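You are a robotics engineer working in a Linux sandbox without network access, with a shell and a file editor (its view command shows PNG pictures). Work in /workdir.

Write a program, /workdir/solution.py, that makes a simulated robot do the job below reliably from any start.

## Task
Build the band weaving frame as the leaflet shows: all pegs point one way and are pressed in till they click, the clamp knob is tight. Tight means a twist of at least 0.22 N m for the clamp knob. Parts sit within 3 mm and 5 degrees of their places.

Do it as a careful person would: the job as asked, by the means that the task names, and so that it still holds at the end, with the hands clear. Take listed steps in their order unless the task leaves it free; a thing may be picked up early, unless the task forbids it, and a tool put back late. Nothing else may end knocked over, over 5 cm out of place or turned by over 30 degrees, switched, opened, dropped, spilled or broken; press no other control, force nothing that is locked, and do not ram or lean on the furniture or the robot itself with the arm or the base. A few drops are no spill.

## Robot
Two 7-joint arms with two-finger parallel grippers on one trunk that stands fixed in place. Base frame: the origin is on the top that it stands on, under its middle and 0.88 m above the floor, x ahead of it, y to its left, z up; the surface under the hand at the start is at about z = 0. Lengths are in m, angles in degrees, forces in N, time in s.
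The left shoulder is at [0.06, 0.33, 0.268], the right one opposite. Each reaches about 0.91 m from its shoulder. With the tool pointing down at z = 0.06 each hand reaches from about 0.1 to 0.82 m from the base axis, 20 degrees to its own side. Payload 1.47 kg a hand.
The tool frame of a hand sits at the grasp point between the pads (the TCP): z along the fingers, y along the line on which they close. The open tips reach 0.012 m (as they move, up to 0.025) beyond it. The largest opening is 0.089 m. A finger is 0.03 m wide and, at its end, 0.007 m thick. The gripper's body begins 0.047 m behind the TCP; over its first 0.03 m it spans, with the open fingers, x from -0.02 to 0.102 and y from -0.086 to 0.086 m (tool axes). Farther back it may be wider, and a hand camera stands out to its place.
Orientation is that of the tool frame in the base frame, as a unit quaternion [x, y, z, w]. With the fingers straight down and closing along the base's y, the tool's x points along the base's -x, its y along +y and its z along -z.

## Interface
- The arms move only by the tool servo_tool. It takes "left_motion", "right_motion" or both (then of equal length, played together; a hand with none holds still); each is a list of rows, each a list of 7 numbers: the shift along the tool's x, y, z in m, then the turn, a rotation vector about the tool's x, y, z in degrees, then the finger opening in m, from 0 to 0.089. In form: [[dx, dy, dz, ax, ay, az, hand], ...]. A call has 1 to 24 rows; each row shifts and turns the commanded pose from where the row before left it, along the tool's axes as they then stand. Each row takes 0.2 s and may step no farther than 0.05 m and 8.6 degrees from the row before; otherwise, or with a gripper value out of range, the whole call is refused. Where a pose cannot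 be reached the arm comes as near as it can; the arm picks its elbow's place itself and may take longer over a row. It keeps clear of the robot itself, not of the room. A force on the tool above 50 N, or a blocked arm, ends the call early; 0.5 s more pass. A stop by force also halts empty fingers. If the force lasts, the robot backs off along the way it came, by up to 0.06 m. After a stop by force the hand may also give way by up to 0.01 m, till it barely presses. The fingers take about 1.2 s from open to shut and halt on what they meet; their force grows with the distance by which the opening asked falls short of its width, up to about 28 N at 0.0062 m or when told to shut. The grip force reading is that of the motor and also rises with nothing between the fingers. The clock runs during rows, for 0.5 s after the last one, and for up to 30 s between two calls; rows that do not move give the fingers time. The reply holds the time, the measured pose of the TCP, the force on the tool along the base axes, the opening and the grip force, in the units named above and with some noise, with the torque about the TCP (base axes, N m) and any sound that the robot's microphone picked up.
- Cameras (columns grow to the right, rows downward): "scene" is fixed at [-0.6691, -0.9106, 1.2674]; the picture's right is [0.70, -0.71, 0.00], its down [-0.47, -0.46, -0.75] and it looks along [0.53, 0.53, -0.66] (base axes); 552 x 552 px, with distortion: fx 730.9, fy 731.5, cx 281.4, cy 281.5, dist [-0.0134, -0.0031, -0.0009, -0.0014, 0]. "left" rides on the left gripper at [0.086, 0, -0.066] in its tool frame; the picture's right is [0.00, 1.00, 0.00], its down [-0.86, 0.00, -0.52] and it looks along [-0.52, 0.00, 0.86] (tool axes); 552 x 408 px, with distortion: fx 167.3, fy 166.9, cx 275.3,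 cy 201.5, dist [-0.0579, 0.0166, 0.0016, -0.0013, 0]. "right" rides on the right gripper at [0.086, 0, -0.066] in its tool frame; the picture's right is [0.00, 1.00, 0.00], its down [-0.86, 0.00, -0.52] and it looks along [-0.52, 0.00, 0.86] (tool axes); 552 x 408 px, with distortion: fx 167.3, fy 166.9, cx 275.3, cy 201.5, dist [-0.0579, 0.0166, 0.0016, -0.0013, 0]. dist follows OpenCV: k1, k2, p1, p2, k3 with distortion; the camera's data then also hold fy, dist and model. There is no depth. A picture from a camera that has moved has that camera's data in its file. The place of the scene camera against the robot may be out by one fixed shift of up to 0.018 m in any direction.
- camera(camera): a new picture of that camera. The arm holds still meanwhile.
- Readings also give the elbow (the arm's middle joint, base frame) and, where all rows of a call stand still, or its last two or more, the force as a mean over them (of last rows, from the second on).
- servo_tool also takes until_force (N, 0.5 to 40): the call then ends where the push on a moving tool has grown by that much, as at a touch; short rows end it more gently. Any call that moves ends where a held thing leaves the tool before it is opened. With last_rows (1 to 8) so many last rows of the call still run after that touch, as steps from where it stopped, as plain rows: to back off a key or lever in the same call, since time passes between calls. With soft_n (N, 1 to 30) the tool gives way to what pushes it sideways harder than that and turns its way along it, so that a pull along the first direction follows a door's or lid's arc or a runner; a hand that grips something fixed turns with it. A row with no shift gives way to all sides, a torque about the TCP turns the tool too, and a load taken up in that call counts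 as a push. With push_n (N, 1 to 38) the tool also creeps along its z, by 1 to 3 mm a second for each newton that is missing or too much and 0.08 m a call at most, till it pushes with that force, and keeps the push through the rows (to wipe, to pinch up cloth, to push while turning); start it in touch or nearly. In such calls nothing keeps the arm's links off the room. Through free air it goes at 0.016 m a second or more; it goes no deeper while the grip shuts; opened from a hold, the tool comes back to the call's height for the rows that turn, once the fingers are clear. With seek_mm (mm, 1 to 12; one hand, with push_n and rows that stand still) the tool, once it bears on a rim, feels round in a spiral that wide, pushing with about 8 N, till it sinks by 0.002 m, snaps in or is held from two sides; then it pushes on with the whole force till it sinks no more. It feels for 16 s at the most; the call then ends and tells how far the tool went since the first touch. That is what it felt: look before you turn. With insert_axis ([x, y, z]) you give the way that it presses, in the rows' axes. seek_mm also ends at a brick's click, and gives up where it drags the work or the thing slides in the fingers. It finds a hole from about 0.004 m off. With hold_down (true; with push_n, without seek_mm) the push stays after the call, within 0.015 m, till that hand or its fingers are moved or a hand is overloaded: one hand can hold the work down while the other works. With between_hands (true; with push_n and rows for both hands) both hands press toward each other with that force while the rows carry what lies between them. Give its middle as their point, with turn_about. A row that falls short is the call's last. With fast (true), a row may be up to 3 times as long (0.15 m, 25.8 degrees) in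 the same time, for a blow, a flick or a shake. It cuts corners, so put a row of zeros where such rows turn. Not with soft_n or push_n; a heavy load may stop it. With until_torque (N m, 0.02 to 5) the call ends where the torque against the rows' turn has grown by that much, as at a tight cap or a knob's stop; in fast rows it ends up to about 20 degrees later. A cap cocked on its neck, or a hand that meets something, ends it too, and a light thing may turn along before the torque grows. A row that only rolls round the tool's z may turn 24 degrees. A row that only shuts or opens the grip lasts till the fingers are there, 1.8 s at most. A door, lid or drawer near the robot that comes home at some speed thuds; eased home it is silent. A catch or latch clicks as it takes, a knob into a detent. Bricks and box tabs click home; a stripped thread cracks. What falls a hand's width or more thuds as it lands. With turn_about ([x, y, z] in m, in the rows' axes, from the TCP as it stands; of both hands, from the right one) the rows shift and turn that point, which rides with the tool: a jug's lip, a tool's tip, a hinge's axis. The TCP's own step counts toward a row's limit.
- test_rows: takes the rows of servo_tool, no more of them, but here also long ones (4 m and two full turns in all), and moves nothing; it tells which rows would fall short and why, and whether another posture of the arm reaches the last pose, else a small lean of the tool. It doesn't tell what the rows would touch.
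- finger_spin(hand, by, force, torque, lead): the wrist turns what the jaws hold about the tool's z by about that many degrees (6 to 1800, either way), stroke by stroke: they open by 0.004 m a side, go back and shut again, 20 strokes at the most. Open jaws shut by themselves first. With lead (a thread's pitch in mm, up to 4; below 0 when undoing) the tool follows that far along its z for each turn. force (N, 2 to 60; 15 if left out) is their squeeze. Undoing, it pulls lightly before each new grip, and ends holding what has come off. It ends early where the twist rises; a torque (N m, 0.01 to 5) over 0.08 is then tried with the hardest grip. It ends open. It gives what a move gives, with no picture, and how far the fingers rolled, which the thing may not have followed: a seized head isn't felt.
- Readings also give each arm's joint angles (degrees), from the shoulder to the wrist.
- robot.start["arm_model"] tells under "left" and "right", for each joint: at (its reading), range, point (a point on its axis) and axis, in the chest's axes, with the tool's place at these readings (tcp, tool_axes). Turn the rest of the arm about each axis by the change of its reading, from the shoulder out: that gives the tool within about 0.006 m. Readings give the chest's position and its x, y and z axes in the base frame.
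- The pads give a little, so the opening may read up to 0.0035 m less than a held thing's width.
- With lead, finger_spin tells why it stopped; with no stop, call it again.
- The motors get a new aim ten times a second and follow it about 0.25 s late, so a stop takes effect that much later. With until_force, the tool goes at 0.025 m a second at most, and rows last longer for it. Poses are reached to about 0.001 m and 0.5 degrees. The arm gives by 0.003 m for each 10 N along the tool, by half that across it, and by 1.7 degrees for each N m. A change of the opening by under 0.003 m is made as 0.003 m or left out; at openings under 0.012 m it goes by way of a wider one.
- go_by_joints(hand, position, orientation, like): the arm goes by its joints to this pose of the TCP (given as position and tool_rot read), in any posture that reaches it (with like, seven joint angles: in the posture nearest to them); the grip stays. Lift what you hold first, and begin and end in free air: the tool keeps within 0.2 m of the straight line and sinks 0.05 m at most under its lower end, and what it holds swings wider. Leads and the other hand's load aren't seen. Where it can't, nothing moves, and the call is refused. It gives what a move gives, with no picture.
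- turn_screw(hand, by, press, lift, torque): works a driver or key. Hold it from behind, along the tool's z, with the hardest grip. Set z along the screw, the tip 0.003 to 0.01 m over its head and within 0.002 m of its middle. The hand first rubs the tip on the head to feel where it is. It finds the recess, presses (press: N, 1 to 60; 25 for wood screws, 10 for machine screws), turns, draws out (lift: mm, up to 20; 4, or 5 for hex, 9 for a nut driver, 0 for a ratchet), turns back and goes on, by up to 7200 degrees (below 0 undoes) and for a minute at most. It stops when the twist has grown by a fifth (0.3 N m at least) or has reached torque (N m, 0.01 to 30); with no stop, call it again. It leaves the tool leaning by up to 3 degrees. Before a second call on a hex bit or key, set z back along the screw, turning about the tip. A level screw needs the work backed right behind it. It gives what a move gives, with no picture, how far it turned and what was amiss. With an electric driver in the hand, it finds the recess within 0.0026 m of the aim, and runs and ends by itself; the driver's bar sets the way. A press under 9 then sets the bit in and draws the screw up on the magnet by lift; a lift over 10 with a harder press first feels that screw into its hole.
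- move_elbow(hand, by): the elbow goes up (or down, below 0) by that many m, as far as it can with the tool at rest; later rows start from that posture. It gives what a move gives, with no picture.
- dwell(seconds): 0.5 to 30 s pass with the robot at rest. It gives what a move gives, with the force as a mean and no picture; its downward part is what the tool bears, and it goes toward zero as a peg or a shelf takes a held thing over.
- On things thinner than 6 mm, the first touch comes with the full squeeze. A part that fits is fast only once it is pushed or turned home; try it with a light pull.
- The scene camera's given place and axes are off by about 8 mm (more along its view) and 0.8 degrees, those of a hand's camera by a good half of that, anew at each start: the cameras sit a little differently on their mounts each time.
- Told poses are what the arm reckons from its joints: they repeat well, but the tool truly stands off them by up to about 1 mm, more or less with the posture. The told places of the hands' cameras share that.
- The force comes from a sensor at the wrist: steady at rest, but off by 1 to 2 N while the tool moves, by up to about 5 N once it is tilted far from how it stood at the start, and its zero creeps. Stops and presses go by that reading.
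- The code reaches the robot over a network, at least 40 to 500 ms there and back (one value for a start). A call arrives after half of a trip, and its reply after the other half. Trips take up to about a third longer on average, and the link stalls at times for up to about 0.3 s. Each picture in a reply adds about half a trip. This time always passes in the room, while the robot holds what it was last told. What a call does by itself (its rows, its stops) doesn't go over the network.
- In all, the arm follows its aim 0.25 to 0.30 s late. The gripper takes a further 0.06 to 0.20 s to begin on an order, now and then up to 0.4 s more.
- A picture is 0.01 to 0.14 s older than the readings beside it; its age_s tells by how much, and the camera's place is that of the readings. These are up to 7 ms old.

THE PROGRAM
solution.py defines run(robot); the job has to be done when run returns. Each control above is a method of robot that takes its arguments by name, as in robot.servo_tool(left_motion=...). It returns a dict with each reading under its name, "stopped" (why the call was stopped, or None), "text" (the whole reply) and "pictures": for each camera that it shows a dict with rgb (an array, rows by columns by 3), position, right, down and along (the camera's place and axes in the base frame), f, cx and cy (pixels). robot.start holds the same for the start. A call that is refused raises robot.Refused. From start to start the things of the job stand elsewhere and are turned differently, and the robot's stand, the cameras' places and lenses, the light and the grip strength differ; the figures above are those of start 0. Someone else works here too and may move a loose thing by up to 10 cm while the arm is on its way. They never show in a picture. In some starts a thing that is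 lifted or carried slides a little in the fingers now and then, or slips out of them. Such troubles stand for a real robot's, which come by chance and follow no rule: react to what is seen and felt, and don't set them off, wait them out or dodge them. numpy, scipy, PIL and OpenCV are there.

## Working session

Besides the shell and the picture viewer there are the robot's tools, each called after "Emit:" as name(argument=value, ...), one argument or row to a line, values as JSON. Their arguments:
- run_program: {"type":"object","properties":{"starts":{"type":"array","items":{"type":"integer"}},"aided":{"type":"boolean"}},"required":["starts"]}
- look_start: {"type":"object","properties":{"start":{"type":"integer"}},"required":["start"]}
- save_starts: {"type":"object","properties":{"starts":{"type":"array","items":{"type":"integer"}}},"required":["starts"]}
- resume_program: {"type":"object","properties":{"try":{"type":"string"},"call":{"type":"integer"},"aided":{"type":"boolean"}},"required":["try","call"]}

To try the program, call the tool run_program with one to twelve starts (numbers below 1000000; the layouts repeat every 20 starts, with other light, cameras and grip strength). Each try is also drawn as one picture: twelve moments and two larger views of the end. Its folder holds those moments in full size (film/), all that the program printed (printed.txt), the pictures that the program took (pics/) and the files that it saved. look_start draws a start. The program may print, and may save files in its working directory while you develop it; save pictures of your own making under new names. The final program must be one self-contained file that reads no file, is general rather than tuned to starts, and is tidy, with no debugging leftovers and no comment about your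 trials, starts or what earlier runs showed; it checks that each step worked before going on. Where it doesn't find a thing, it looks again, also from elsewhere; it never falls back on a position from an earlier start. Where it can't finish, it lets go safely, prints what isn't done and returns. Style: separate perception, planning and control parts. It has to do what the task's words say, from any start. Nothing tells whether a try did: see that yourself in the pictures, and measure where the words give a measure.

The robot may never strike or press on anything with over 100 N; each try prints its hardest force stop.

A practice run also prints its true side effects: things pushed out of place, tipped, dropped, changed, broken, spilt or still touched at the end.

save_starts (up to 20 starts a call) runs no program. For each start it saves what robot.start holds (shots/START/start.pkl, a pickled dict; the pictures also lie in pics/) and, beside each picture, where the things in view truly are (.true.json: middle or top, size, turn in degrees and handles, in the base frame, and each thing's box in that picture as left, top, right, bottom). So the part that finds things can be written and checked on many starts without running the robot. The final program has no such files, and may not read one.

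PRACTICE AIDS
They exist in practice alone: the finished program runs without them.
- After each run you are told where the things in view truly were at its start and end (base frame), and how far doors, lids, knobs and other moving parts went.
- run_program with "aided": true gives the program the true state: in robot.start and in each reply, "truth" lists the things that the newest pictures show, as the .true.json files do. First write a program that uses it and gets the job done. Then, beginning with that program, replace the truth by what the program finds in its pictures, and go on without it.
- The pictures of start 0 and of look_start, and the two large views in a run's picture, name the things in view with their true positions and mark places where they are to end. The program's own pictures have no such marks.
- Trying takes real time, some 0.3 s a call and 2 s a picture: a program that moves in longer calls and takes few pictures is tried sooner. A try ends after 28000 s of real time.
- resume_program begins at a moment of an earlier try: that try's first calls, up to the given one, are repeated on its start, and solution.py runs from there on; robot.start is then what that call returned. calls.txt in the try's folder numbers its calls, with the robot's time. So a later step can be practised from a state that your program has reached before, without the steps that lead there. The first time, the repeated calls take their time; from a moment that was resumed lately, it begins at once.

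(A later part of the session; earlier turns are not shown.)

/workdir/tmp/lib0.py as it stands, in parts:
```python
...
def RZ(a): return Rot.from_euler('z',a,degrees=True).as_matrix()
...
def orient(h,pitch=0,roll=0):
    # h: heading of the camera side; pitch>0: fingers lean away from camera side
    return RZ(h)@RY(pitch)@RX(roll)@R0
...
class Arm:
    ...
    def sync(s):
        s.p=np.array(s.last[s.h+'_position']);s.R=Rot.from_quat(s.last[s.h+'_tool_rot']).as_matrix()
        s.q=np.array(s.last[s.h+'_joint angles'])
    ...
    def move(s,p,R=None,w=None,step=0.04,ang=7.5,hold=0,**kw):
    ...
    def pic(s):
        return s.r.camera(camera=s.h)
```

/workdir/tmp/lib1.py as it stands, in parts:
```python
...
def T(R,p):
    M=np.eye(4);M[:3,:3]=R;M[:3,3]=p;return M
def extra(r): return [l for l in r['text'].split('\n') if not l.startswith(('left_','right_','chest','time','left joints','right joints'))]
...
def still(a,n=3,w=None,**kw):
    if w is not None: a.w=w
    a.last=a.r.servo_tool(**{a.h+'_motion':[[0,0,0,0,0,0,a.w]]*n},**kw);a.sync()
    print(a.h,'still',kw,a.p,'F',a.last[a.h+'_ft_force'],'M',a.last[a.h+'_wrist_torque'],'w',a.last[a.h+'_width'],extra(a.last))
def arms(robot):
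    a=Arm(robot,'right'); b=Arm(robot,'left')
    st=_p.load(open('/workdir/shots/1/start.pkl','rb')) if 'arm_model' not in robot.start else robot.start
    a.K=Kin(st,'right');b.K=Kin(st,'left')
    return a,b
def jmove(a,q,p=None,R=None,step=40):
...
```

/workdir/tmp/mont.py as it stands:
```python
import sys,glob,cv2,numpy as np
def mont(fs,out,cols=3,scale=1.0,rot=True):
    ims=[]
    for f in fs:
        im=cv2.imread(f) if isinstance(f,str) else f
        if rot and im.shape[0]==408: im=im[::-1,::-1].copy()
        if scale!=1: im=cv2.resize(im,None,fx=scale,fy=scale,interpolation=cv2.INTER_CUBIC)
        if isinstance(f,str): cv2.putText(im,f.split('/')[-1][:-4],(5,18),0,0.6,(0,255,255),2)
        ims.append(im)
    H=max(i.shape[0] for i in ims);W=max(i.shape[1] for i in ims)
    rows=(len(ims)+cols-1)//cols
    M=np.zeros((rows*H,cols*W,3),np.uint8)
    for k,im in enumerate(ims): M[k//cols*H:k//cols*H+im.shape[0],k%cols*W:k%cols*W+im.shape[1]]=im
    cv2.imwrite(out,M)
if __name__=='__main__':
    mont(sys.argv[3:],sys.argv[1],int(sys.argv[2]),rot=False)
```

```bash
cd /workdir; cat runs/013_start1/printed.txt | cut -c1-420
```

```text
left -> [0.3416 0.1036 0.125 ] err [ 0.5 -0.4  1.2] 0.16 stop None [-4.4, -15.7, 43.5, 147.1, 14.8, 45.5, 26.5] F [2.7, 0.4, 1.2] w 0.036
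left still {} [0.3421 0.1032 0.1261] F [2.5, 0.2, 0.9] M [0.03, -0.06, 0.01] w 0.036 []
left -> [0.3421 0.1032 0.08  ] err [-0.1  0.2  6.3] 0.34 stop stopped in row 12 (left hand): the force on the tool changed by as much as was asked; the commanded pose now lies on the row's line, as far along as the tool got [-6.4, -8.3, 46.0, 149.7, 10.3, 36.8, 30.1] F [0.9, 0.0, 1.5] w 0.036
left still {} [0.342  0.1034 0.0863] F [0.4, -0.2, 1.1] M [0.05, -0.02, 0.02] w 0.036 []
    {'name': 'weaving frame base', 'centre': [0.298, -0.02, 0.053], 'size': [0.32, 0.13, 0.106], 'yaw': -91.0, 'tilt': 0, 'foot_top_z': [0.0, 0.106]}
    {'name': 'tension block', 'centre': [0.309, 0.104, 0.066], 'size': [0.036, 0.116, 0.038], 'yaw': -91.0, 'tilt': 0, 'foot_top_z': [0.047, 0.085]}
left still {} [0.342  0.1034 0.0863] F [0.3, 0.0, 0.5] M [0.01, 0.05, 0.01] w 0.05 []
left -> [0.3421 0.1032 0.16  ] err [-1.4  0.2  0.2] 0.0 stop None [-2.7, -20.4, 40.3, 144.5, 16.7, 52.8, 24.5] F [-0.2, 0.0, 0.3] w 0.05
    {'name': 'weaving frame base', 'centre': [0.298, -0.02, 0.053], 'size': [0.32, 0.13, 0.106], 'yaw': -91.0, 'tilt': 0, 'foot_top_z': [0.0, 0.106]}
    {'name': 'tension block', 'centre': [0.309, 0.104, 0.066], 'size': [0.036, 0.116, 0.038], 'yaw': -91.0, 'tilt': 0, 'foot_top_z': [0.047, 0.085]}
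[0.20004388 0.27393221 0.        ]
[0.20112299 0.20414027 0.        ]
w right -180 61 [  78.   42.   -2.   89.    1.   49. -104.]
w right -150 56 [  76.   42.    1.   89.   -1.   49. -133.]
w right -120 91 [  70.   42.    9.   89.   -8.   49. -159.]
w right -90 86 [ 72.  42.   7.  89.  -6.  49. 170.]
w right -60 61 [ 75.  42.   2.  89.  -2.  49. 138.]
w right -30 69 [ 69.  42.  10.  89.  -9.  49. 112.]
w right 0 77 [76. 42.  1. 89. -1. 49. 78.]
w right 30 68 [71. 42.  8. 89. -7. 49. 51.]
w right 60 79 [72. 42.  7. 89. -6. 49. 20.]
w right 90 85 [ 74.  42.   4.  89.  -4.  49. -11.]
w right 120 81 [ 76.  42.   1.  89.  -1.  49. -43.]
w right 150 89 [ 73.  42.   5.  89.  -5.  49. -70.]
w left -180 39 [  -6.   -8.   24.  163. -172.  -24.   10.]
w left -150 50 [  -6.   -8.   24.  163. -172.  -24.   40.]
w left -120 35 [ -16.   -9.   32.  163. -169.  -25.   66.]
w left -90 49 [  -6.   -8.   24.  163. -172.  -24.  100.]
w left -60 32 [ -26.  -10.   41.  164. -164.  -25.  119.]
w left -30 34 [  -6.   -8.   24.  163. -172.  -24.  160.]
w left 0 39 [  -6.   -8.   24.  163. -172.  -24. -170.]
w left 30 36 [  -6.   -8.   24.  163. -172.  -24. -140.]
w left 60 54 [  -6.   -8.   24.  163. -172.  -24. -110.]
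w left 90 26 [  -6.   -8.   24.  163. -172.  -24.  -80.]
w left 120 38 [  -6.   -8.   24.  163. -172.  -24.  -50.]
w left 150 46 [  -6.   -8.   24.  163. -172.  -24.  -20.]
k right -180 95 [  72.   30.    4.  109.   -3.   41. -103.]
k right -150 100 [  64.   31.   12.  108.   -9.   41. -129.]
k right -120 121 [  75.   30.   -0.  109.    0.   41. -165.]
k right -90 122 [ 67.  31.   9. 109.  -7.  41. 170.]
k right -60 104 [ 74.  30.   2. 109.  -1.  41. 136.]
k right -30 102 [ 64.  31.  12. 109.  -9.  41. 112.]
k right 0 103 [ 72.  30.   3. 109.  -2.  41.  77.]
k right 30 92 [ 78.  30.  -3. 109.   3.  41.  43.]
k right 60 111 [ 68.  31.   8. 109.  -6.  41.  19.]
k right 90 92 [ 69.  30.   7. 109.  -5.  41. -11.]
k right 120 101 [ 75.  30.   0. 109.  -0.  41. -45.]
k right 150 94 [ 74.  30.   1. 109.  -1.  41. -74.]
k left -180 81 [-33.  91.  95. 168.  95. -92. 135.]
k left -150 97 [  -6.  -77.   78.  178.   77.   77. -154.]
k left -120 97 [  -7.  -85.   81.  178.   80.   85. -125.]
k left -90 114 [ -7. -85.  81. 178.  80.  85. -95.]
k left -60 107 [ -7. -85.  80. 178.  80.  85. -65.]
k left -30 86 [ -7. -83.  80. 178.  80.  83. -35.]
k left 0 105 [ -7. -84.  80. 178.  80.  85.  -5.]
k left 30 89 [ -7. -85.  81. 178.  80.  85.  25.]
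k left 60 83 [ -7. -85.  81. 178.  80.  85.  55.]
k left 90 73 [ -7. -85.  81. 178.  80.  85.  85.]
k left 120 106 [ -7. -84.  80. 178.  80.  84. 115.]
k left 150 106 [ -7. -84.  80. 178.  80.  84. 145.]
```

```bash
cd /workdir; tail -2 runs/013_start1/calls.txt; cat > tmp/exp.py <<'EOF'
def show(r,*names):
    for t in r['truth']:
        if any(n in t['name'] for n in names): print('   ',t)
def run(robot):
    a,b=arms(robot)
    s=np.array([0.3420,0.1033,0])
    b.move(b.p+[0,0,0.2])
    jmove(b,[40*-1-20,-30,0,120,0,80,0],[0.25,0.62,0.36],orient(50))
    w=np.array([0.2689,0.3097,0])+RZ(-88.95)@[0.0345,-0.0695,0]
    k=np.array([0.2689,0.3097,0])+RZ(-88.95)@[0.1043,-0.0697,0]
    R=orient(0)
    jmove(a,[50,0,0,110,0,80,50],[0.3,0.0,0.38],R)
    jmove(a,[76,30,0,90,0,60,78],w+[0,0,0.2],R)
    a.move(w+[0,0,0.08],R,w=0.04,hold=2,step=0.02);a.pic()
    a.move(w+[0,0,0.017+0.0235-0.002],R,hold=2,step=0.01);a.pic()
    still(a,6,w=0)
    a.move(w+[0,0,0.17],R,hold=2,step=0.02);r=a.pic();show(r,'washer')
    a.move(s+[0,0,0.14],R,hold=2,step=0.02);r=a.pic();show(r,'washer','block')
    a.move(s+[0,0,0.112],R,step=0.002,until_force=4);still(a);r=a.pic();show(r,'washer','block')
EOF
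cat tmp/kin.py tmp/lib0.py tmp/lib1.py tmp/exp.py > solution.py
```

```text
72 124.2 s servo_tool
73 124.2 s camera
```

Emit:
resume_program(
  try="runs/013_start1",
  call=73,
  aided=true,
)

```text
start 1: the program crashed; ended at 137 s after 9 calls; force stops 0; side effects: none; picture: runs/014_start1/film.png
truly, at the start (base frame, m): weaving frame base middle [0.28, -0.025, 0.053], turned 82.0 degrees; short frame post middle [0.208, -0.236, 0.01], turned -83.0 degrees; tall frame post middle [0.275, -0.324, 0.01], turned -81.0 degrees; tension block middle [0.314, 0.216, 0.031], turned -89.0 degrees; brass washer middle [0.2, 0.274, 0.019], turned -89.0 degrees; warp peg middle [0.209, 0.425, 0.024], turned -89.0 degrees; dark heddle peg middle [0.209, 0.379, 0.024], turned -89.0 degrees; warp peg middle [0.21, 0.333, 0.024], turned -89.0 degrees; warp peg middle [0.329, 0.427, 0.024], turned -89.0 degrees; warp peg middle [0.329, 0.381, 0.024], turned -89.0 degrees; warp peg middle [0.33, 0.335, 0.024], turned -89.0 degrees; warp peg middle [0.331, 0.289, 0.024], turned -89.0 degrees; clamp knob middle [0.201, 0.204, 0.018], turned -89.0 degrees; weaving frame leaflet middle [0.53, 0.045, 0.133], turned -90.0 degrees; stapler arm middle [0.252, 0.497, 0.041], turned to -0.0 degrees (shut 0.0, open 9.0); mount board card middle [0.45, 0.42, 0.002], turned -90.0 degrees
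truly, at the end (base frame, m): weaving frame base middle [0.298, -0.02, 0.053], turned -91.0 degrees; short frame post middle [0.208, -0.236, 0.01], turned -83.0 degrees; tall frame post middle [0.338, -0.136, 0.137], turned -91.0 degrees; tension block middle [0.309, 0.104, 0.066], turned -91.0 degrees; brass washer middle [0.2, 0.274, 0.019], turned -89.0 degrees; warp peg middle [0.209, 0.425, 0.024], turned -89.0 degrees; dark heddle peg middle [0.209, 0.379, 0.024], turned -89.0 degrees; warp peg middle [0.21, 0.333, 0.024], turned -89.0 degrees; warp peg middle [0.329, 0.427, 0.024], turned -89.0 degrees; warp peg middle [0.329, 0.381, 0.024], turned -89.0 degrees; warp peg middle [0.33, 0.335, 0.024], turned -89.0 degrees; warp peg middle [0.331, 0.289, 0.024], turned -89.0 degrees; clamp knob middle [0.201, 0.204, 0.018], turned -89.0 degrees; gummed tape dispenser lever middle [0.155, 0.772, 0.186], turned to -0.0 degrees (shut 0.0, open 65.0); gummed tape roll middle [0.25, 0.85, 0.109], turned -90.0 degrees; stapler arm middle [0.252, 0.497, 0.041], turned to -0.0 degrees (shut 0.0, open 9.0)
truly, parts that move: stapler arm turns from 0 (shut) to 9 (open) degrees: -0 at the start, -0 to -0 on the way, -0 at the end; gummed tape dispenser lever turns from 0 (shut) to 65 (open) degrees: -0 at the start, -0 to -0 on the way, -0 at the end
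left -> [0.3407 0.1035 0.3601] err [ 0.7 -0.3 -0.7] 0.0 stop None [-2.0, -26.9, 30.8, 116.7, 13.6, 87.1, 24.3] F [0.0, 0.1, 0.3] w 0.05
 j [0.406 0.384 0.367] [-30.0, -26.0, 16.0, 118.0, 7.0, 86.0, 9.0] dev 1.8 None 2.0
 j [0.25 0.62 0.36] [-57.0, -25.0, 0.0, 119.0, 0.0, 86.0, -7.0] dev 1.6 None 1.5
 j [ 0.407 -0.208  0.605] [41.0, -46.0, 4.0, 125.0, 116.0, -31.0, 46.0] dev 0.8 None 6.9
 j [ 0.388 -0.005  0.688] [45.0, -35.0, 4.0, 119.0, 77.0, 8.0, 48.0] dev 1.2 None 1.6
 j [0.305 0.109 0.547] [48.0, -24.0, 3.0, 112.0, 39.0, 48.0, 51.0] dev 0.8 None 1.5
 j [0.3  0.   0.38] [52.0, -13.0, 2.0, 105.0, 0.0, 87.0, 54.0] dev 2.9 None 1.6
 j [0.28  0.146 0.311] [63.0, 9.0, 2.0, 93.0, 0.0, 78.0, 65.0] dev 1.5 None 1.2
Traceback (most recent call last):
  File "solution.py", line 130, in run
    jmove(a,[76,30,0,90,0,60,78],w+[0,0,0.2],R)
    ~~~~~^^^^^^^^^^^^^^^^^^^^^^^^^^^^^^^^^^^^^^
  File "solution.py", line 116, in jmove
    a.last=a.r.go_by_joints(hand=a.h,position=pp[0].tolist(),orientation=Rot.from_matrix(RR[0]).as_quat().tolist(),like=x.tolist());a.sync()
           ~~~~~~~~~~~~~~~~^^^^^^^^^^^^^^^^^^^^^^^^^^^^^^^^^^^^^^^^^^^^^^^^^^^^^^^^^^^^^^^^^^^^^^^^^^^^^^^^^^^^^^^^^^^^^^^^^^^^^^^^
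Refused: it found no way there; nothing moved
```

```bash
cd /workdir; grep -v '^ j' runs/014_start1/printed.txt | cut -c1-320;  python3 tmp/mont.py tmp/a.png 3 $(ls runs/014_start1/pics/*.png | tail -5)
```

```text
left -> [0.3407 0.1035 0.3601] err [ 0.7 -0.3 -0.7] 0.0 stop None [-2.0, -26.9, 30.8, 116.7, 13.6, 87.1, 24.3] F [0.0, 0.1, 0.3] w 0.05
Traceback (most recent call last):
  File "solution.py", line 130, in run
    jmove(a,[76,30,0,90,0,60,78],w+[0,0,0.2],R)
    ~~~~~^^^^^^^^^^^^^^^^^^^^^^^^^^^^^^^^^^^^^^
  File "solution.py", line 116, in jmove
    a.last=a.r.go_by_joints(hand=a.h,position=pp[0].tolist(),orientation=Rot.from_matrix(RR[0]).as_quat().tolist(),like=x.tolist());a.sync()
           ~~~~~~~~~~~~~~~~^^^^^^^^^^^^^^^^^^^^^^^^^^^^^^^^^^^^^^^^^^^^^^^^^^^^^^^^^^^^^^^^^^^^^^^^^^^^^^^^^^^^^^^^^^^^^^^^^^^^^^^^
Refused: it found no way there; nothing moved
```

View /workdir/tmp/a.png

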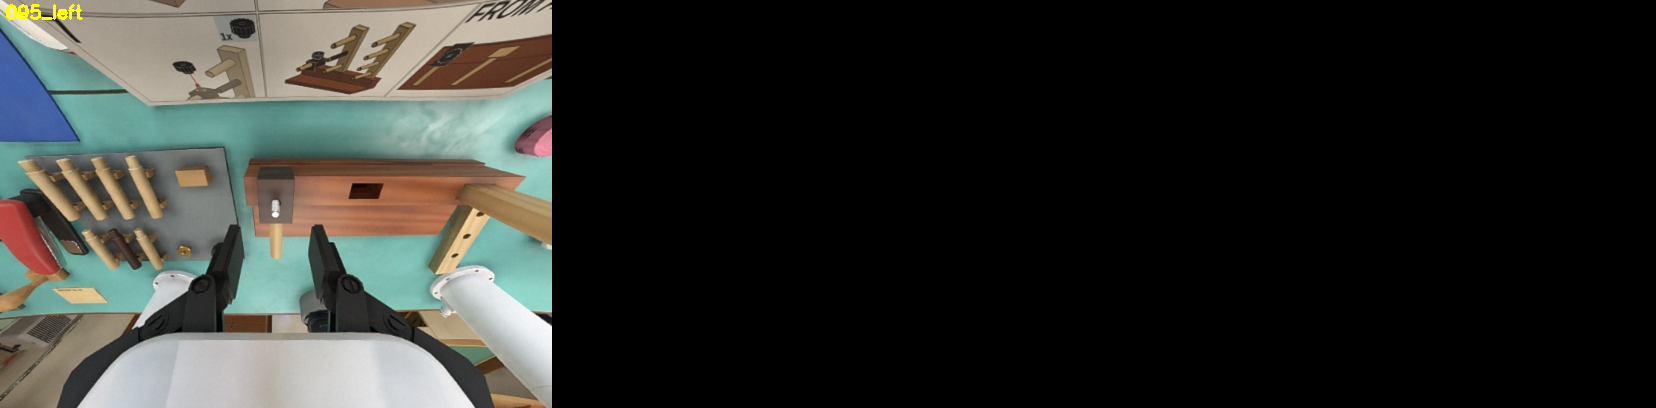

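```bash
cd /workdir; cat > tmp/exp.py <<'EOF'
def show(r,*names):
    for t in r['truth']:
        if any(n in t['name'] for n in names): print('   ',t)
def run(robot):
    a,b=arms(robot)
    s=np.array([0.3420,0.1033,0])
    b.move(b.p+[0,0,0.05])
    w=np.array([0.2689,0.3097,0])+RZ(-88.95)@[0.0345,-0.0695,0]
    k=np.array([0.2689,0.3097,0])+RZ(-88.95)@[0.1043,-0.0697,0]
    R=orient(-30,25); z=R[:,2]
    g=w+[0,0,0.0185]-z*0.019
    jmove(b,[20,-20,0,160,0,40,0],g-z*0.12,R)
    b.move(g-z*0.04,R,w=0.04,hold=2,step=0.02);b.pic()
    b.move(g,R,hold=2,step=0.01);b.pic()
    still(b,6,w=0)
    H=R.T@(w+[0,0,0.0185]-b.p)
    b.move(g+[0,0,0.02],R,step=0.01);b.move(g+[0.04,-0.02,0.13],R,hold=2,step=0.02);r=b.pic();show(r,'washer')
    R=orient(0,25)
    b.move(s+[0,0,0.125]-R@H,R,hold=2,step=0.02);r=b.pic();show(r,'washer','block')
    b.move(s+[0,0,0.092]-R@H,R,step=0.002,until_force=4);still(b);r=b.pic();show(r,'washer','block');print(b.p+R@H)
    still(b,4,w=0.04);b.move(b.p+[0,0,0.06],hold=2);r=b.pic();show(r,'washer','block')
    R=orient(-40,15); z=R[:,2]
    g=k+[0,0,0.0215]-z*0.016
    b.move(g-z*0.12,R,w=0.05,step=0.02)
    b.move(g-z*0.04,R,hold=2,step=0.02);b.pic()
    b.move(g,R,hold=2,step=0.01);still(b,6,w=0)
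    d=np.array([0.08,-0.01,0])
    b.move(g+[0,0,0.02],step=0.01);b.move(g+d+[0,0,0.02],step=0.02);b.move(g+d+[0,0,-0.002],step=0.003,until_force=3);still(b,4,w=0.05)
    b.move(b.p+[0,0,0.05]);R=orient(0);b.move(k+d+[0,0,0.08],R,hold=2);r=b.pic();show(r,'knob')
    b.move(k+d+[0,0,0.038],R,step=0.01,hold=2);still(b,6,w=0)
    b.move(k+d+[0,0,0.17],R,step=0.02);b.move(s+[0,0,0.15],R,step=0.02,hold=2);r=b.pic();show(r,'knob')
    b.move(s+[0,0,0.11],R,step=0.002,until_force=4);still(b);r=b.pic();show(r,'knob')
EOF
cat tmp/kin.py tmp/lib0.py tmp/lib1.py tmp/exp.py > solution.py
```

```text
(no output)
```

Emit:
resume_program(
  try="runs/013_start1",
  call=73,
  aided=true,
)

```text
start 1: the program ran to its end; ended at 177 s after 38 calls; force stops 0; side effects: inkle knob is still touched; picture: runs/015_start1/film.png
truly, at the start (base frame, m): weaving frame base middle [0.28, -0.025, 0.053], turned 82.0 degrees; short frame post middle [0.208, -0.236, 0.01], turned -83.0 degrees; tall frame post middle [0.275, -0.324, 0.01], turned -81.0 degrees; tension block middle [0.314, 0.216, 0.031], turned -89.0 degrees; brass washer middle [0.2, 0.274, 0.019], turned -89.0 degrees; warp peg middle [0.209, 0.425, 0.024], turned -89.0 degrees; dark heddle peg middle [0.209, 0.379, 0.024], turned -89.0 degrees; warp peg middle [0.21, 0.333, 0.024], turned -89.0 degrees; warp peg middle [0.329, 0.427, 0.024], turned -89.0 degrees; warp peg middle [0.329, 0.381, 0.024], turned -89.0 degrees; warp peg middle [0.33, 0.335, 0.024], turned -89.0 degrees; warp peg middle [0.331, 0.289, 0.024], turned -89.0 degrees; clamp knob middle [0.201, 0.204, 0.018], turned -89.0 degrees; weaving frame leaflet middle [0.53, 0.045, 0.133], turned -90.0 degrees; stapler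 arm middle [0.252, 0.497, 0.041], turned to -0.0 degrees (shut 0.0, open 9.0); mount board card middle [0.45, 0.42, 0.002], turned -90.0 degrees
truly, at the end (base frame, m): weaving frame base middle [0.298, -0.02, 0.053], turned -91.0 degrees; short frame post middle [0.208, -0.236, 0.01], turned -83.0 degrees; tall frame post middle [0.338, -0.136, 0.137], turned -91.0 degrees; tension block middle [0.309, 0.104, 0.066], turned -91.0 degrees; brass washer middle [0.342, 0.104, 0.087], turned -61.0 degrees; warp peg middle [0.209, 0.425, 0.024], turned -89.0 degrees; dark heddle peg middle [0.209, 0.379, 0.024], turned -89.0 degrees; warp peg middle [0.21, 0.333, 0.024], turned -89.0 degrees; warp peg middle [0.329, 0.427, 0.024], turned -89.0 degrees; warp peg middle [0.329, 0.381, 0.024], turned -89.0 degrees; warp peg middle [0.33, 0.335, 0.024], turned -89.0 degrees; warp peg middle [0.33, 0.289, 0.024], turned -89.0 degrees; clamp knob middle [0.342, 0.104, 0.115], turned -86.0 degrees; weaving frame leaflet middle [0.53, 0.045, 0.133], turned -90.0 degrees; weaving frame board middle [0.269, 0.31, 0.013], turned -89.0 degrees; paste pot middle [0.51, 0.3, 0.015], turned -90.0 degrees
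truly, parts that move: stapler arm turns from 0 (shut) to 9 (open) degrees: -0 at the start, -0 to -0 on the way, -0 at the end
0, 1.1] w 0.0505
left -> [0.2043 0.2015 0.037 ] err [-0.1  0.   0.2] 0.43 stop None [30.3, -19.3, 12.8, 171.1, 7.5, 42.8, -4.3] F [0.1, -0.6, 1.0] w 0.0505
left still {} [0.2042 0.2015 0.0372] F [0.1, -0.2, 1.3] M [0.02, -0.03, 0.0] w 0.0333 []
left -> [0.2043 0.2015 0.057 ] err [ 0.2 -0.3  0.5] 0.0 stop None [30.7, -24.5, 12.2, 170.2, 7.7, 48.9, -4.6] F [-0.2, -0.2, 0.5] w 0.0333
left -> [0.2843 0.1915 0.057 ] err [ 0.5  0.5 -0.6] 0.2 stop None [23.6, -8.7, 9.2, 157.1, 0.0, 46.3, -7.3] F [-0.6, 0.0, 0.5] w 0.0333
left -> [0.2843 0.1915 0.035 ] err [ 0.9 -0.4  9.6] 0.48 stop stopped in row 7 (left hand): the force on the tool changed by as much as was asked; the commanded pose now lies on the row's line, as far along as the tool got [23.5, -6.6, 9.5, 157.6, -0.6, 43.4, -6.6] F [-0.5, 0.7, 2.2] w 0.0333
left still {} [0.2844 0.1909 0.0447] F [0.0, 0.7, 3.0] M [-0.24, -0.19, 0.03] w 0.0505 []
left -> [0.2844 0.1909 0.0947] err [-0.2  0.2  0. ] 0.4 stop None [23.9, -15.4, 9.3, 155.1, 0.9, 55.0, -7.9] F [-0.5, 0.2, 0.7] w 0.05
left -> [0.2811 0.1941 0.08  ] err [ 0.4 -0.5 -0.1] 0.28 stop None [20.5, -27.1, 13.4, 169.4, 10.3, 37.4, 24.1] F [-0.5, -0.3, 0.7] w 0.0505
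    {'name': 'clamp knob', 'centre': [0.281, 0.194, 0.018], 'size': [0.034, 0.034, 0.02], 'yaw': -86.0, 'tilt': 0, 'foot_top_z': [0.008, 0.028]}
left -> [0.2811 0.1941 0.038 ] err [-0.4  0.7  0. ] 0.34 stop None [19.4, -16.3, 15.2, 171.2, 9.5, 24.8, 25.2] F [-0.1, 0.3, 0.4] w 0.0505
left still {} [0.2807 0.1948 0.038 ] F [-0.2, 0.2, 0.8] M [-0.01, -0.03, 0.0] w 0.034 []
left -> [0.2811 0.1941 0.17  ] err [-0.1 -0.2  0.4] 0.43 stop None [20.0, -41.3, 11.2, 161.0, 8.7, 60.0, 24.3] F [-0.4, 0.1, 0.6] w 0.034
left -> [0.342  0.1033 0.15  ] err [ 0.1 -0.2 -0.2] 0.43 stop None [19.0, -15.2, 19.7, 145.7, 6.4, 48.9, 33.7] F [-0.5, 0.1, 0.6] w 0.034
    {'name': 'clamp knob', 'centre': [0.342, 0.103, 0.13], 'size': [0.034, 0.034, 0.02], 'yaw': -86.0, 'tilt': 0, 'foot_top_z': [0.12, 0.14]}
left -> [0.342  0.1033 0.11  ] err [ 0.1  0.4 24.2] 0.43 stop stopped in row 10 (left hand): the force on the tool changed by as much as was asked; the commanded pose now lies on the row's line, as far along as the tool got [18.8, -13.4, 20.1, 147.0, 5.9, 45.9, 34.0] F [-0.3, 0.1, 0.5] w 0.034
left still {} [0.3422 0.1037 0.1344] F [-0.8, 0.6, 0.1] M [0.03, -0.04, 0.01] w 0.034 []
    {'name': 'clamp knob', 'centre': [0.342, 0.104, 0.115], 'size': [0.034, 0.034, 0.02], 'yaw': -86.0, 'tilt': 0, 'foot_top_z': [0.105, 0.125]}
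```

```bash
cd /workdir; grep -v '^ j' runs/015_start1/printed.txt | cut -c1-260;  python3 tmp/mont.py tmp/a.png 3 $(ls runs/015_start1/pics/*.png | tail -9); tail -3 runs/015_start1/calls.txt
```

```text
left -> [0.3408 0.1034 0.2102] err [ 1.2  0.  -0.4] 0.11 stop None [-1.8, -24.9, 36.9, 139.2, 16.8, 62.3, 23.5] F [-0.1, -0.2, 0.3] w 0.05
left -> [0.2216 0.2615 0.072 ] err [-0.2  0.7 -0.2] 0.37 stop None [22.4, -20.4, 3.3, 164.7, -1.3, 60.5, -3.8] F [-0.2, 0.1, 0.7] w 0.04
left -> [0.207  0.2699 0.0357] err [-0.2 -0.2  0.4] 0.25 stop None [22.0, -15.4, 3.2, 169.0, -1.6, 51.4, -3.9] F [-0.1, 0.0, 1.0] w 0.04
left still {} [0.2072 0.2694 0.0368] F [0.5, -0.2, 3.3] M [-0.03, -0.09, 0.0] w 0.0245 []
left -> [0.207  0.2699 0.0557] err [-0.1  0.2 -0.3] 0.11 stop None [22.1, -20.3, 3.1, 168.5, -1.3, 56.9, -4.4] F [0.1, 0.1, 0.4] w 0.0245
left -> [0.247  0.2499 0.1657] err [ 0.2  0.5 -0.8] 0.17 stop None [22.0, -27.3, 3.1, 152.1, -0.9, 80.0, -5.3] F [0.0, 0.1, 0.9] w 0.0245
    {'name': 'brass washer', 'centre': [0.24, 0.255, 0.147], 'size': [0.026, 0.026, 0.003], 'yaw': -99.0, 'tilt': 0, 'foot_top_z': [0.145, 0.148]}
left -> [0.3505 0.103  0.1433] err [ 0.2  0.1 -0.1] 0.18 stop None [22.7, 4.1, 7.9, 125.9, 12.7, 72.3, 24.4] F [0.4, -0.3, 0.5] w 0.0245
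    {'name': 'tension block', 'centre': [0.309, 0.104, 0.066], 'size': [0.036, 0.116, 0.038], 'yaw': -91.0, 'tilt': 0, 'foot_top_z': [0.047, 0.085]}
    {'name': 'brass washer', 'centre': [0.343, 0.103, 0.125], 'size': [0.026, 0.026, 0.003], 'yaw': -69.0, 'tilt': 0, 'foot_top_z': [0.123, 0.127]}
left -> [0.3505 0.103  0.1103] err [-0.1  0.3 14.5] 0.21 stop stopped in row 11 (left hand): the force on the tool changed by as much as was asked; the commanded pose now lies on the row's line, as far along as the tool got [22.7, 5.9, 8.0, 127.1, 12.6, 69.5, 
left still {} [0.3505 0.1033 0.1249] F [-0.3, 0.2, 1.2] M [0.01, -0.08, 0.0] w 0.0245 []
    {'name': 'tension block', 'centre': [0.309, 0.104, 0.066], 'size': [0.036, 0.116, 0.038], 'yaw': -91.0, 'tilt': 0, 'foot_top_z': [0.047, 0.085]}
    {'name': 'brass washer', 'centre': [0.343, 0.103, 0.107], 'size': [0.026, 0.026, 0.003], 'yaw': -69.0, 'tilt': 0, 'foot_top_z': [0.105, 0.108]}
[0.34203651 0.10364695 0.1066    ]
left still {} [0.3505 0.1034 0.1249] F [-0.1, 0.0, 0.9] M [0.01, -0.06, 0.0] w 0.0405 []
left -> [0.3505 0.1034 0.1849] err [ 0.  -0.5  0.1] 0.0 stop None [22.3, 0.8, 8.0, 122.4, 12.5, 79.1, 25.6] F [0.2, -0.4, 0.8] w 0.0405
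    {'name': 'tension block', 'centre': [0.309, 0.104, 0.066], 'size': [0.036, 0.116, 0.038], 'yaw': -91.0, 'tilt': 0, 'foot_top_z': [0.047, 0.085]}
    {'name': 'brass washer', 'centre': [0.342, 0.104, 0.087], 'size': [0.026, 0.026, 0.003], 'yaw': -61.0, 'tilt': 0, 'foot_top_z': [0.085, 0.088]}
left -> [0.2281 0.1815 0.1529] err [-0.1 -0.1 -0.5] 0.28 stop None [30.2, -32.3, 10.9, 156.9, 5.6, 70.1, -4.0] F [0.0, 0.2, 0.5] w 0.0505
left -> [0.2122 0.1948 0.0756] err [-0.1 -0.2  0.2] 0.22 stop None [30.5, -26.0, 12.4, 167.2, 6.8, 53.6, -3.7] F [-0.1, 0.0, 1.1] w 0.0505
left -> [0.2043 0.2015 0.037 ] err [-0.1  0.   0.2] 0.43 stop None [30.3, -19.3, 12.8, 171.1, 7.5, 42.8, -4.3] F [0.1, -0.6, 1.0] w 0.0505
left still {} [0.2042 0.2015 0.0372] F [0.1, -0.2, 1.3] M [0.02, -0.03, 0.0] w 0.0333 []
left -> [0.2043 0.2015 0.057 ] err [ 0.2 -0.3  0.5] 0.0 stop None [30.7, -24.5, 12.2, 170.2, 7.7, 48.9, -4.6] F [-0.2, -0.2, 0.5] w 0.0333
left -> [0.2843 0.1915 0.057 ] err [ 0.5  0.5 -0.6] 0.2 stop None [23.6, -8.7, 9.2, 157.1, 0.0, 46.3, -7.3] F [-0.6, 0.0, 0.5] w 0.0333
left -> [0.2843 0.1915 0.035 ] err [ 0.9 -0.4  9.6] 0.48 stop stopped in row 7 (left hand): the force on the tool changed by as much as was asked; the commanded pose now lies on the row's line, as far along as the tool got [23.5, -6.6, 9.5, 157.6, -0.6, 43.4, 
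left still {} [0.2844 0.1909 0.0447] F [0.0, 0.7, 3.0] M [-0.24, -0.19, 0.03] w 0.0505 []
left -> [0.2844 0.1909 0.0947] err [-0.2  0.2  0. ] 0.4 stop None [23.9, -15.4, 9.3, 155.1, 0.9, 55.0, -7.9] F [-0.5, 0.2, 0.7] w 0.05
left -> [0.2811 0.1941 0.08  ] err [ 0.4 -0.5 -0.1] 0.28 stop None [20.5, -27.1, 13.4, 169.4, 10.3, 37.4, 24.1] F [-0.5, -0.3, 0.7] w 0.0505
    {'name': 'clamp knob', 'centre': [0.281, 0.194, 0.018], 'size': [0.034, 0.034, 0.02], 'yaw': -86.0, 'tilt': 0, 'foot_top_z': [0.008, 0.028]}
left -> [0.2811 0.1941 0.038 ] err [-0.4  0.7  0. ] 0.34 stop None [19.4, -16.3, 15.2, 171.2, 9.5, 24.8, 25.2] F [-0.1, 0.3, 0.4] w 0.0505
left still {} [0.2807 0.1948 0.038 ] F [-0.2, 0.2, 0.8] M [-0.01, -0.03, 0.0] w 0.034 []
left -> [0.2811 0.1941 0.17  ] err [-0.1 -0.2  0.4] 0.43 stop None [20.0, -41.3, 11.2, 161.0, 8.7, 60.0, 24.3] F [-0.4, 0.1, 0.6] w 0.034
left -> [0.342  0.1033 0.15  ] err [ 0.1 -0.2 -0.2] 0.43 stop None [19.0, -15.2, 19.7, 145.7, 6.4, 48.9, 33.7] F [-0.5, 0.1, 0.6] w 0.034
    {'name': 'clamp knob', 'centre': [0.342, 0.103, 0.13], 'size': [0.034, 0.034, 0.02], 'yaw': -86.0, 'tilt': 0, 'foot_top_z': [0.12, 0.14]}
left -> [0.342  0.1033 0.11  ] err [ 0.1  0.4 24.2] 0.43 stop stopped in row 10 (left hand): the force on the tool changed by as much as was asked; the commanded pose now lies on the row's line, as far along as the tool got [18.8, -13.4, 20.1, 147.0, 5.9, 45.9
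left still {} [0.3422 0.1037 0.1344] F [-0.8, 0.6, 0.1] M [0.03, -0.04, 0.01] w 0.034 []
    {'name': 'clamp knob', 'centre': [0.342, 0.104, 0.115], 'size': [0.034, 0.034, 0.02], 'yaw': -86.0, 'tilt': 0, 'foot_top_z': [0.105, 0.125]}
109 175.7 s servo_tool
110 176.8 s servo_tool
111 176.9 s camera
```

View /workdir/tmp/a.png

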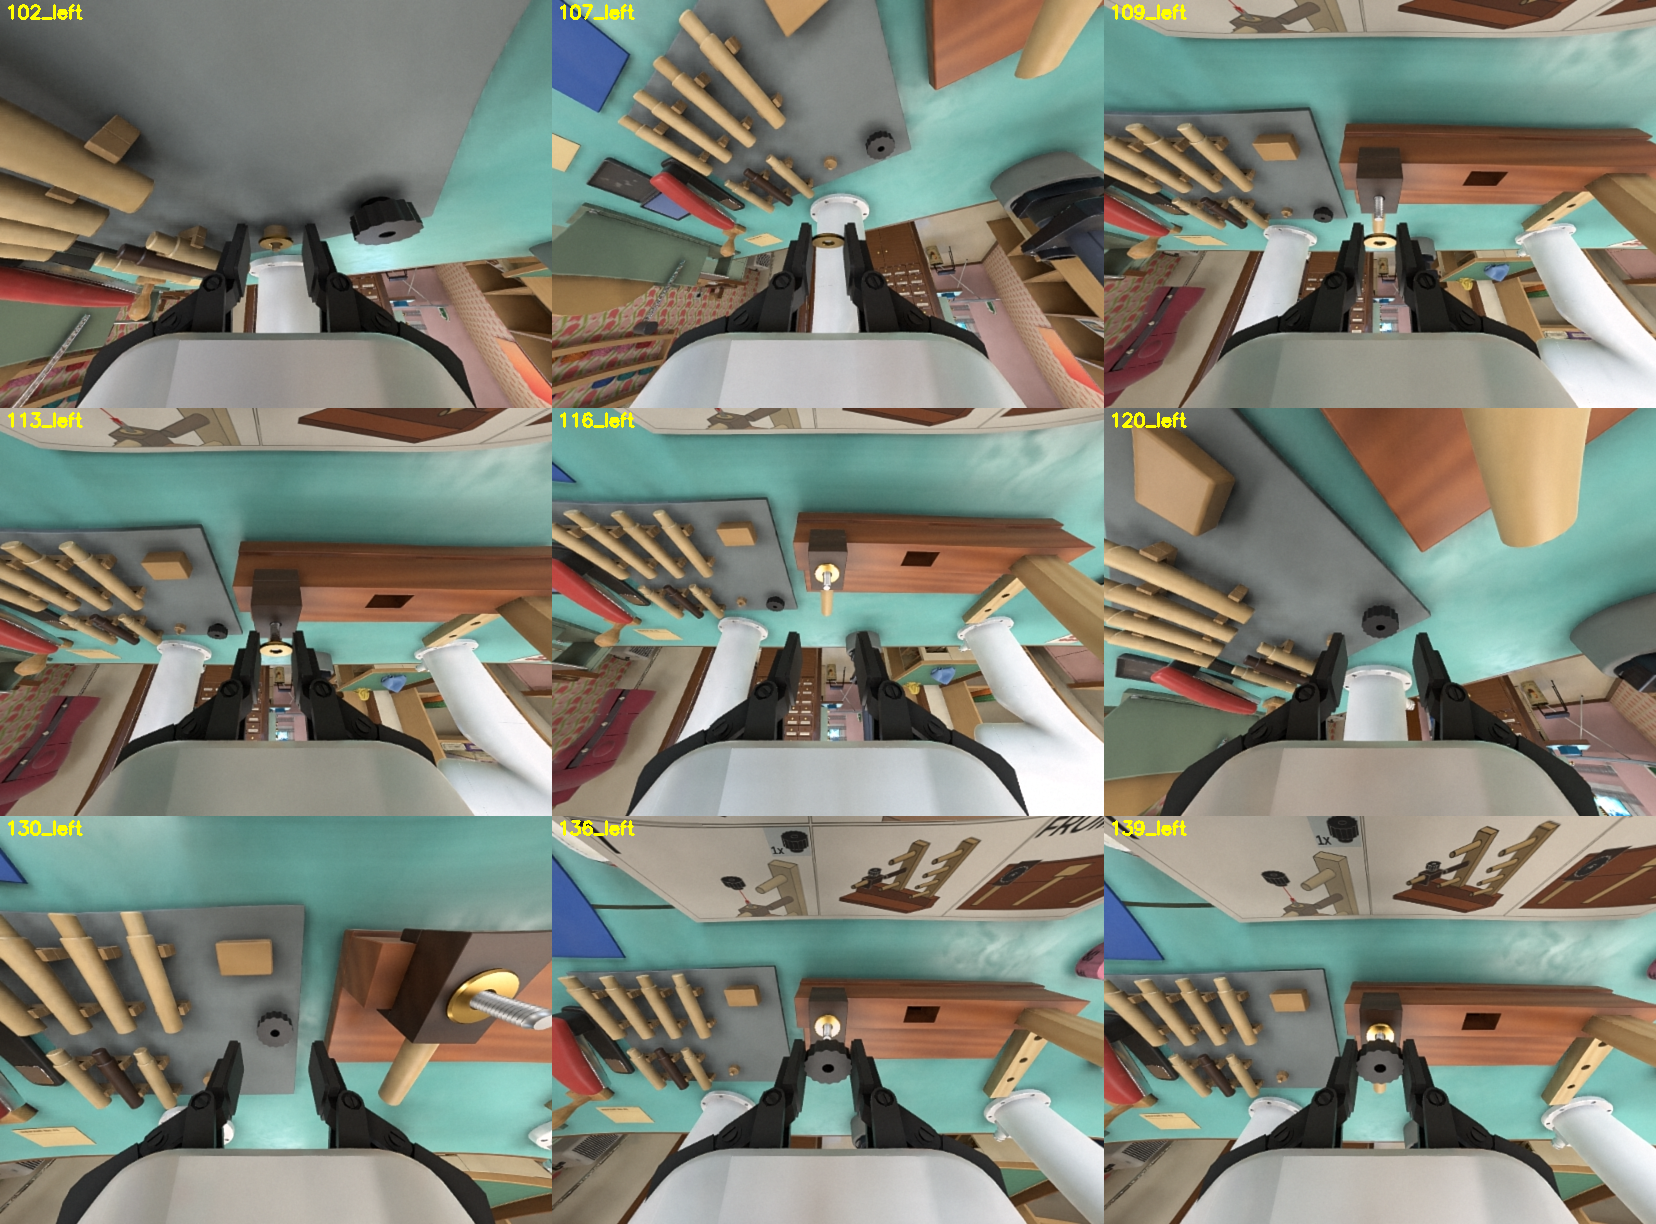

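```bash
cd /workdir; cat > tmp/exp.py <<'EOF'
def show(r,*names):
    for t in r['truth']:
        if any(n in t['name'] for n in names): print('   ',t)
def run(robot):
    a,b=arms(robot);b.w=0
    still(b,3,push_n=3)
    for by in (90,360,720,1800,1800,1800):
        t=b.last['time_s']
        r=b.last=robot.finger_spin(hand='left',by=by,force=20,torque=0.3,lead=1.25);b.sync()
        print(by,round(r['time_s']-t),b.p,b.q,r['left_ft_force'],r['left_wrist_torque'],r['left_width'],r['stopped'],extra(r))
        r=b.pic();show(r,'knob','base')
    print(b.last['text'])
EOF
cat tmp/kin.py tmp/lib0.py tmp/lib1.py tmp/exp.py > solution.py
```

```text
(no output)
```

Emit:
resume_program(
  try="runs/015_start1",
  call=110,
  aided=true,
)

```text
start 1: the program ran to its end; ended at 372 s after 13 calls; force stops 0; side effects: none; picture: runs/016_start1/film.png
truly, at the start (base frame, m): weaving frame base middle [0.28, -0.025, 0.053], turned 82.0 degrees; short frame post middle [0.208, -0.236, 0.01], turned -83.0 degrees; tall frame post middle [0.275, -0.324, 0.01], turned -81.0 degrees; tension block middle [0.314, 0.216, 0.031], turned -89.0 degrees; brass washer middle [0.2, 0.274, 0.019], turned -89.0 degrees; warp peg middle [0.209, 0.425, 0.024], turned -89.0 degrees; dark heddle peg middle [0.209, 0.379, 0.024], turned -89.0 degrees; warp peg middle [0.21, 0.333, 0.024], turned -89.0 degrees; warp peg middle [0.329, 0.427, 0.024], turned -89.0 degrees; warp peg middle [0.329, 0.381, 0.024], turned -89.0 degrees; warp peg middle [0.33, 0.335, 0.024], turned -89.0 degrees; warp peg middle [0.331, 0.289, 0.024], turned -89.0 degrees; clamp knob middle [0.201, 0.204, 0.018], turned -89.0 degrees; weaving frame leaflet middle [0.53, 0.045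, 0.133], turned -90.0 degrees; stapler arm middle [0.252, 0.497, 0.041], turned to -0.0 degrees (shut 0.0, open 9.0); mount board card middle [0.45, 0.42, 0.002], turned -90.0 degrees
truly, at the end (base frame, m): weaving frame base middle [0.298, -0.02, 0.053], turned -91.0 degrees; short frame post middle [0.208, -0.236, 0.01], turned -83.0 degrees; tall frame post middle [0.338, -0.136, 0.137], turned -91.0 degrees; tension block middle [0.309, 0.104, 0.066], turned -91.0 degrees; brass washer middle [0.341, 0.104, 0.086], turned -61.0 degrees; warp peg middle [0.209, 0.425, 0.024], turned -89.0 degrees; dark heddle peg middle [0.209, 0.379, 0.024], turned -89.0 degrees; warp peg middle [0.21, 0.333, 0.024], turned -89.0 degrees; warp peg middle [0.329, 0.427, 0.024], turned -89.0 degrees; warp peg middle [0.329, 0.381, 0.024], turned -89.0 degrees; warp peg middle [0.33, 0.335, 0.024], turned -89.0 degrees; warp peg middle [0.33, 0.289, 0.024], turned -89.0 degrees; clamp knob middle [0.341, 0.104, 0.098], turned 110.0 degrees; weaving frame leaflet middle [0.53, 0.045, 0.133], turned -90.0 degrees; weaving frame board middle [0.269, 0.31, 0.013], turned -89.0 degrees; paste pot middle [0.51, 0.3, 0.015], turned -90.0 degrees
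truly, parts that move: stapler arm turns from 0 (shut) to 9 (open) degrees: -0 at the start, -0 to -0 on the way, -0 at the end
.112]}
1800 66 [0.3407 0.1049 0.1231] [  38.4  -11.6    0.2  148.3    0.8   43.4 -152.6] [-0.1, 0.3, 0.4] [-0.05, -0.02, 0.0] 0.05 None ['fingers rolled: 1000.0', 'strokes: 7']
    {'name': 'weaving frame base', 'centre': [0.298, -0.02, 0.053], 'size': [0.32, 0.13, 0.106], 'yaw': -91.0, 'tilt': 0, 'foot_top_z': [0.0, 0.106]}
    {'name': 'clamp knob', 'centre': [0.341, 0.104, 0.098], 'size': [0.034, 0.034, 0.02], 'yaw': -86.0, 'tilt': 0, 'foot_top_z': [0.088, 0.108]}
1800 26 [0.3408 0.1047 0.1225] [ 30.  -11.6   8.3 148.2   3.9  43.4 -77.5] [0.0, 0.3, 0.1] [-0.05, 0.0, 0.0] 0.0493 the twist at the wrist rose to the torque asked for ['fingers rolled: 133.0', 'strokes: 3', 'stopped: the twist at the wrist rose to the torque asked for']
    {'name': 'weaving frame base', 'centre': [0.298, -0.02, 0.053], 'size': [0.32, 0.13, 0.106], 'yaw': -91.0, 'tilt': 0, 'foot_top_z': [0.0, 0.106]}
    {'name': 'clamp knob', 'centre': [0.341, 0.104, 0.098], 'size': [0.034, 0.034, 0.02], 'yaw': 112.0, 'tilt': 0, 'foot_top_z': [0.088, 0.108]}
1800 13 [0.3408 0.1044 0.1225] [ 30.3 -11.5   8.1 148.2   3.9  43.4 -79.9] [-0.1, 0.1, 0.7] [-0.01, -0.01, 0.0] 0.0493 the twist at the wrist rose to the torque asked for ['fingers rolled: 1.0', 'strokes: 2', 'stopped: the twist at the wrist rose to the torque asked for']
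    {'name': 'weaving frame base', 'centre': [0.298, -0.02, 0.053], 'size': [0.32, 0.13, 0.106], 'yaw': -91.0, 'tilt': 0, 'foot_top_z': [0.0, 0.106]}
    {'name': 'clamp knob', 'centre': [0.341, 0.104, 0.098], 'size': [0.034, 0.034, 0.02], 'yaw': 110.0, 'tilt': 0, 'foot_top_z': [0.088, 0.108]}
time_s: 372.0
left_position: [0.3408, 0.1044, 0.1225]
left_tool_rot: [-0.535, 0.845, -0.002, -0.009]
left_ft_force: [-0.1, 0.1, 0.7]
left_mean force: [-0.27, 0.04, 0.42]
left_wrist_torque: [-0.01, -0.01, 0.0]
left_width: 0.0493
left_grip_force: 0.0
left_joint angles: [30.3, -11.5, 8.1, 148.2, 3.9, 43.4, -79.9]
left_elbow: [0.0499, 0.3272, 0.566]
right_position: [0.2502, -0.3003, 0.42]
right_tool_rot: [0.002, 0.923, -0.002, 0.384]
right_ft_force: [-0.2, 0.7, 0.5]
right_mean force: [-0.16, 0.64, 0.46]
right_wrist_torque: [-0.07, -0.03, -0.08]
right_width: 0.0695
right_grip_force: 0.0
right_joint angles: [37.8, -56.9, 5.2, 132.1, 154.1, -70.7, 43.3]
right_elbow: [-0.114, -0.4592, 0.4719]
chest position: [-0.0001, -0.0001, 0.2679]
chest axes: [[1.0, 0.0, 0.0], [0.0, 1.0, 0.0], [0.0, 0.0, 1.0]]
fingers rolled: 1.0
strokes: 2
stopped: the twist at the wrist rose to the torque asked for
```

```bash
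cd /workdir; cat runs/016_start1/printed.txt | cut -c1-520 | head -24
```

```text
left still {'push_n': 3} [0.3422 0.1038 0.1318] F [-0.1, 0.6, 0.3] M [-0.03, 0.02, 0.0] w 0.034 []
90 7 [0.3417 0.1035 0.1315] [ 29.2 -12.6   9.5 147.3   3.3  45.1 -53.9] [0.2, 0.0, 0.4] [0.01, 0.03, 0.0] 0.0508 None ['fingers rolled: 90.0', 'strokes: 2']
    {'name': 'weaving frame base', 'centre': [0.298, -0.02, 0.053], 'size': [0.32, 0.13, 0.106], 'yaw': -91.0, 'tilt': 0, 'foot_top_z': [0.0, 0.106]}
    {'name': 'clamp knob', 'centre': [0.341, 0.104, 0.105], 'size': [0.034, 0.034, 0.02], 'yaw': -175.0, 'tilt': 0, 'foot_top_z': [0.095, 0.115]}
360 30 [0.3409 0.1044 0.1298] [ 28.6 -12.8  10.  147.9   3.8  44.4 -54.3] [0.0, 0.1, 0.8] [-0.02, 0.01, 0.0] 0.0508 None ['fingers rolled: 360.0', 'strokes: 4']
    {'name': 'weaving frame base', 'centre': [0.298, -0.02, 0.053], 'size': [0.32, 0.13, 0.106], 'yaw': -91.0, 'tilt': 0, 'foot_top_z': [0.0, 0.106]}
    {'name': 'clamp knob', 'centre': [0.342, 0.104, 0.104], 'size': [0.034, 0.034, 0.02], 'yaw': -175.0, 'tilt': 0, 'foot_top_z': [0.094, 0.114]}
720 52 [0.3409 0.1038 0.1277] [ 28.1 -12.7  10.4 148.3   4.6  43.7 -55.9] [0.1, 0.1, 0.7] [-0.01, 0.01, 0.0] 0.0508 None ['fingers rolled: 720.0', 'strokes: 6']
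    {'name': 'weaving frame base', 'centre': [0.298, -0.02, 0.053], 'size': [0.32, 0.13, 0.106], 'yaw': -91.0, 'tilt': 0, 'foot_top_z': [0.0, 0.106]}
    {'name': 'clamp knob', 'centre': [0.342, 0.104, 0.102], 'size': [0.034, 0.034, 0.02], 'yaw': -173.0, 'tilt': 0, 'foot_top_z': [0.092, 0.112]}
1800 66 [0.3407 0.1049 0.1231] [  38.4  -11.6    0.2  148.3    0.8   43.4 -152.6] [-0.1, 0.3, 0.4] [-0.05, -0.02, 0.0] 0.05 None ['fingers rolled: 1000.0', 'strokes: 7']
    {'name': 'weaving frame base', 'centre': [0.298, -0.02, 0.053], 'size': [0.32, 0.13, 0.106], 'yaw': -91.0, 'tilt': 0, 'foot_top_z': [0.0, 0.106]}
    {'name': 'clamp knob', 'centre': [0.341, 0.104, 0.098], 'size': [0.034, 0.034, 0.02], 'yaw': -86.0, 'tilt': 0, 'foot_top_z': [0.088, 0.108]}
1800 26 [0.3408 0.1047 0.1225] [ 30.  -11.6   8.3 148.2   3.9  43.4 -77.5] [0.0, 0.3, 0.1] [-0.05, 0.0, 0.0] 0.0493 the twist at the wrist rose to the torque asked for ['fingers rolled: 133.0', 'strokes: 3', 'stopped: the twist at the wrist rose to the torque asked for']
    {'name': 'weaving frame base', 'centre': [0.298, -0.02, 0.053], 'size': [0.32, 0.13, 0.106], 'yaw': -91.0, 'tilt': 0, 'foot_top_z': [0.0, 0.106]}
    {'name': 'clamp knob', 'centre': [0.341, 0.104, 0.098], 'size': [0.034, 0.034, 0.02], 'yaw': 112.0, 'tilt': 0, 'foot_top_z': [0.088, 0.108]}
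1800 13 [0.3408 0.1044 0.1225] [ 30.3 -11.5   8.1 148.2   3.9  43.4 -79.9] [-0.1, 0.1, 0.7] [-0.01, -0.01, 0.0] 0.0493 the twist at the wrist rose to the torque asked for ['fingers rolled: 1.0', 'strokes: 2', 'stopped: the twist at the wrist rose to the torque asked for']
    {'name': 'weaving frame base', 'centre': [0.298, -0.02, 0.053], 'size': [0.32, 0.13, 0.106], 'yaw': -91.0, 'tilt': 0, 'foot_top_z': [0.0, 0.106]}
    {'name': 'clamp knob', 'centre': [0.341, 0.104, 0.098], 'size': [0.034, 0.034, 0.02], 'yaw': 110.0, 'tilt': 0, 'foot_top_z': [0.088, 0.108]}
time_s: 372.0
left_position: [0.3408, 0.1044, 0.1225]
left_tool_rot: [-0.535, 0.845, -0.002, -0.009]
left_ft_force: [-0.1, 0.1, 0.7]
left_mean force: [-0.27, 0.04, 0.42]
```

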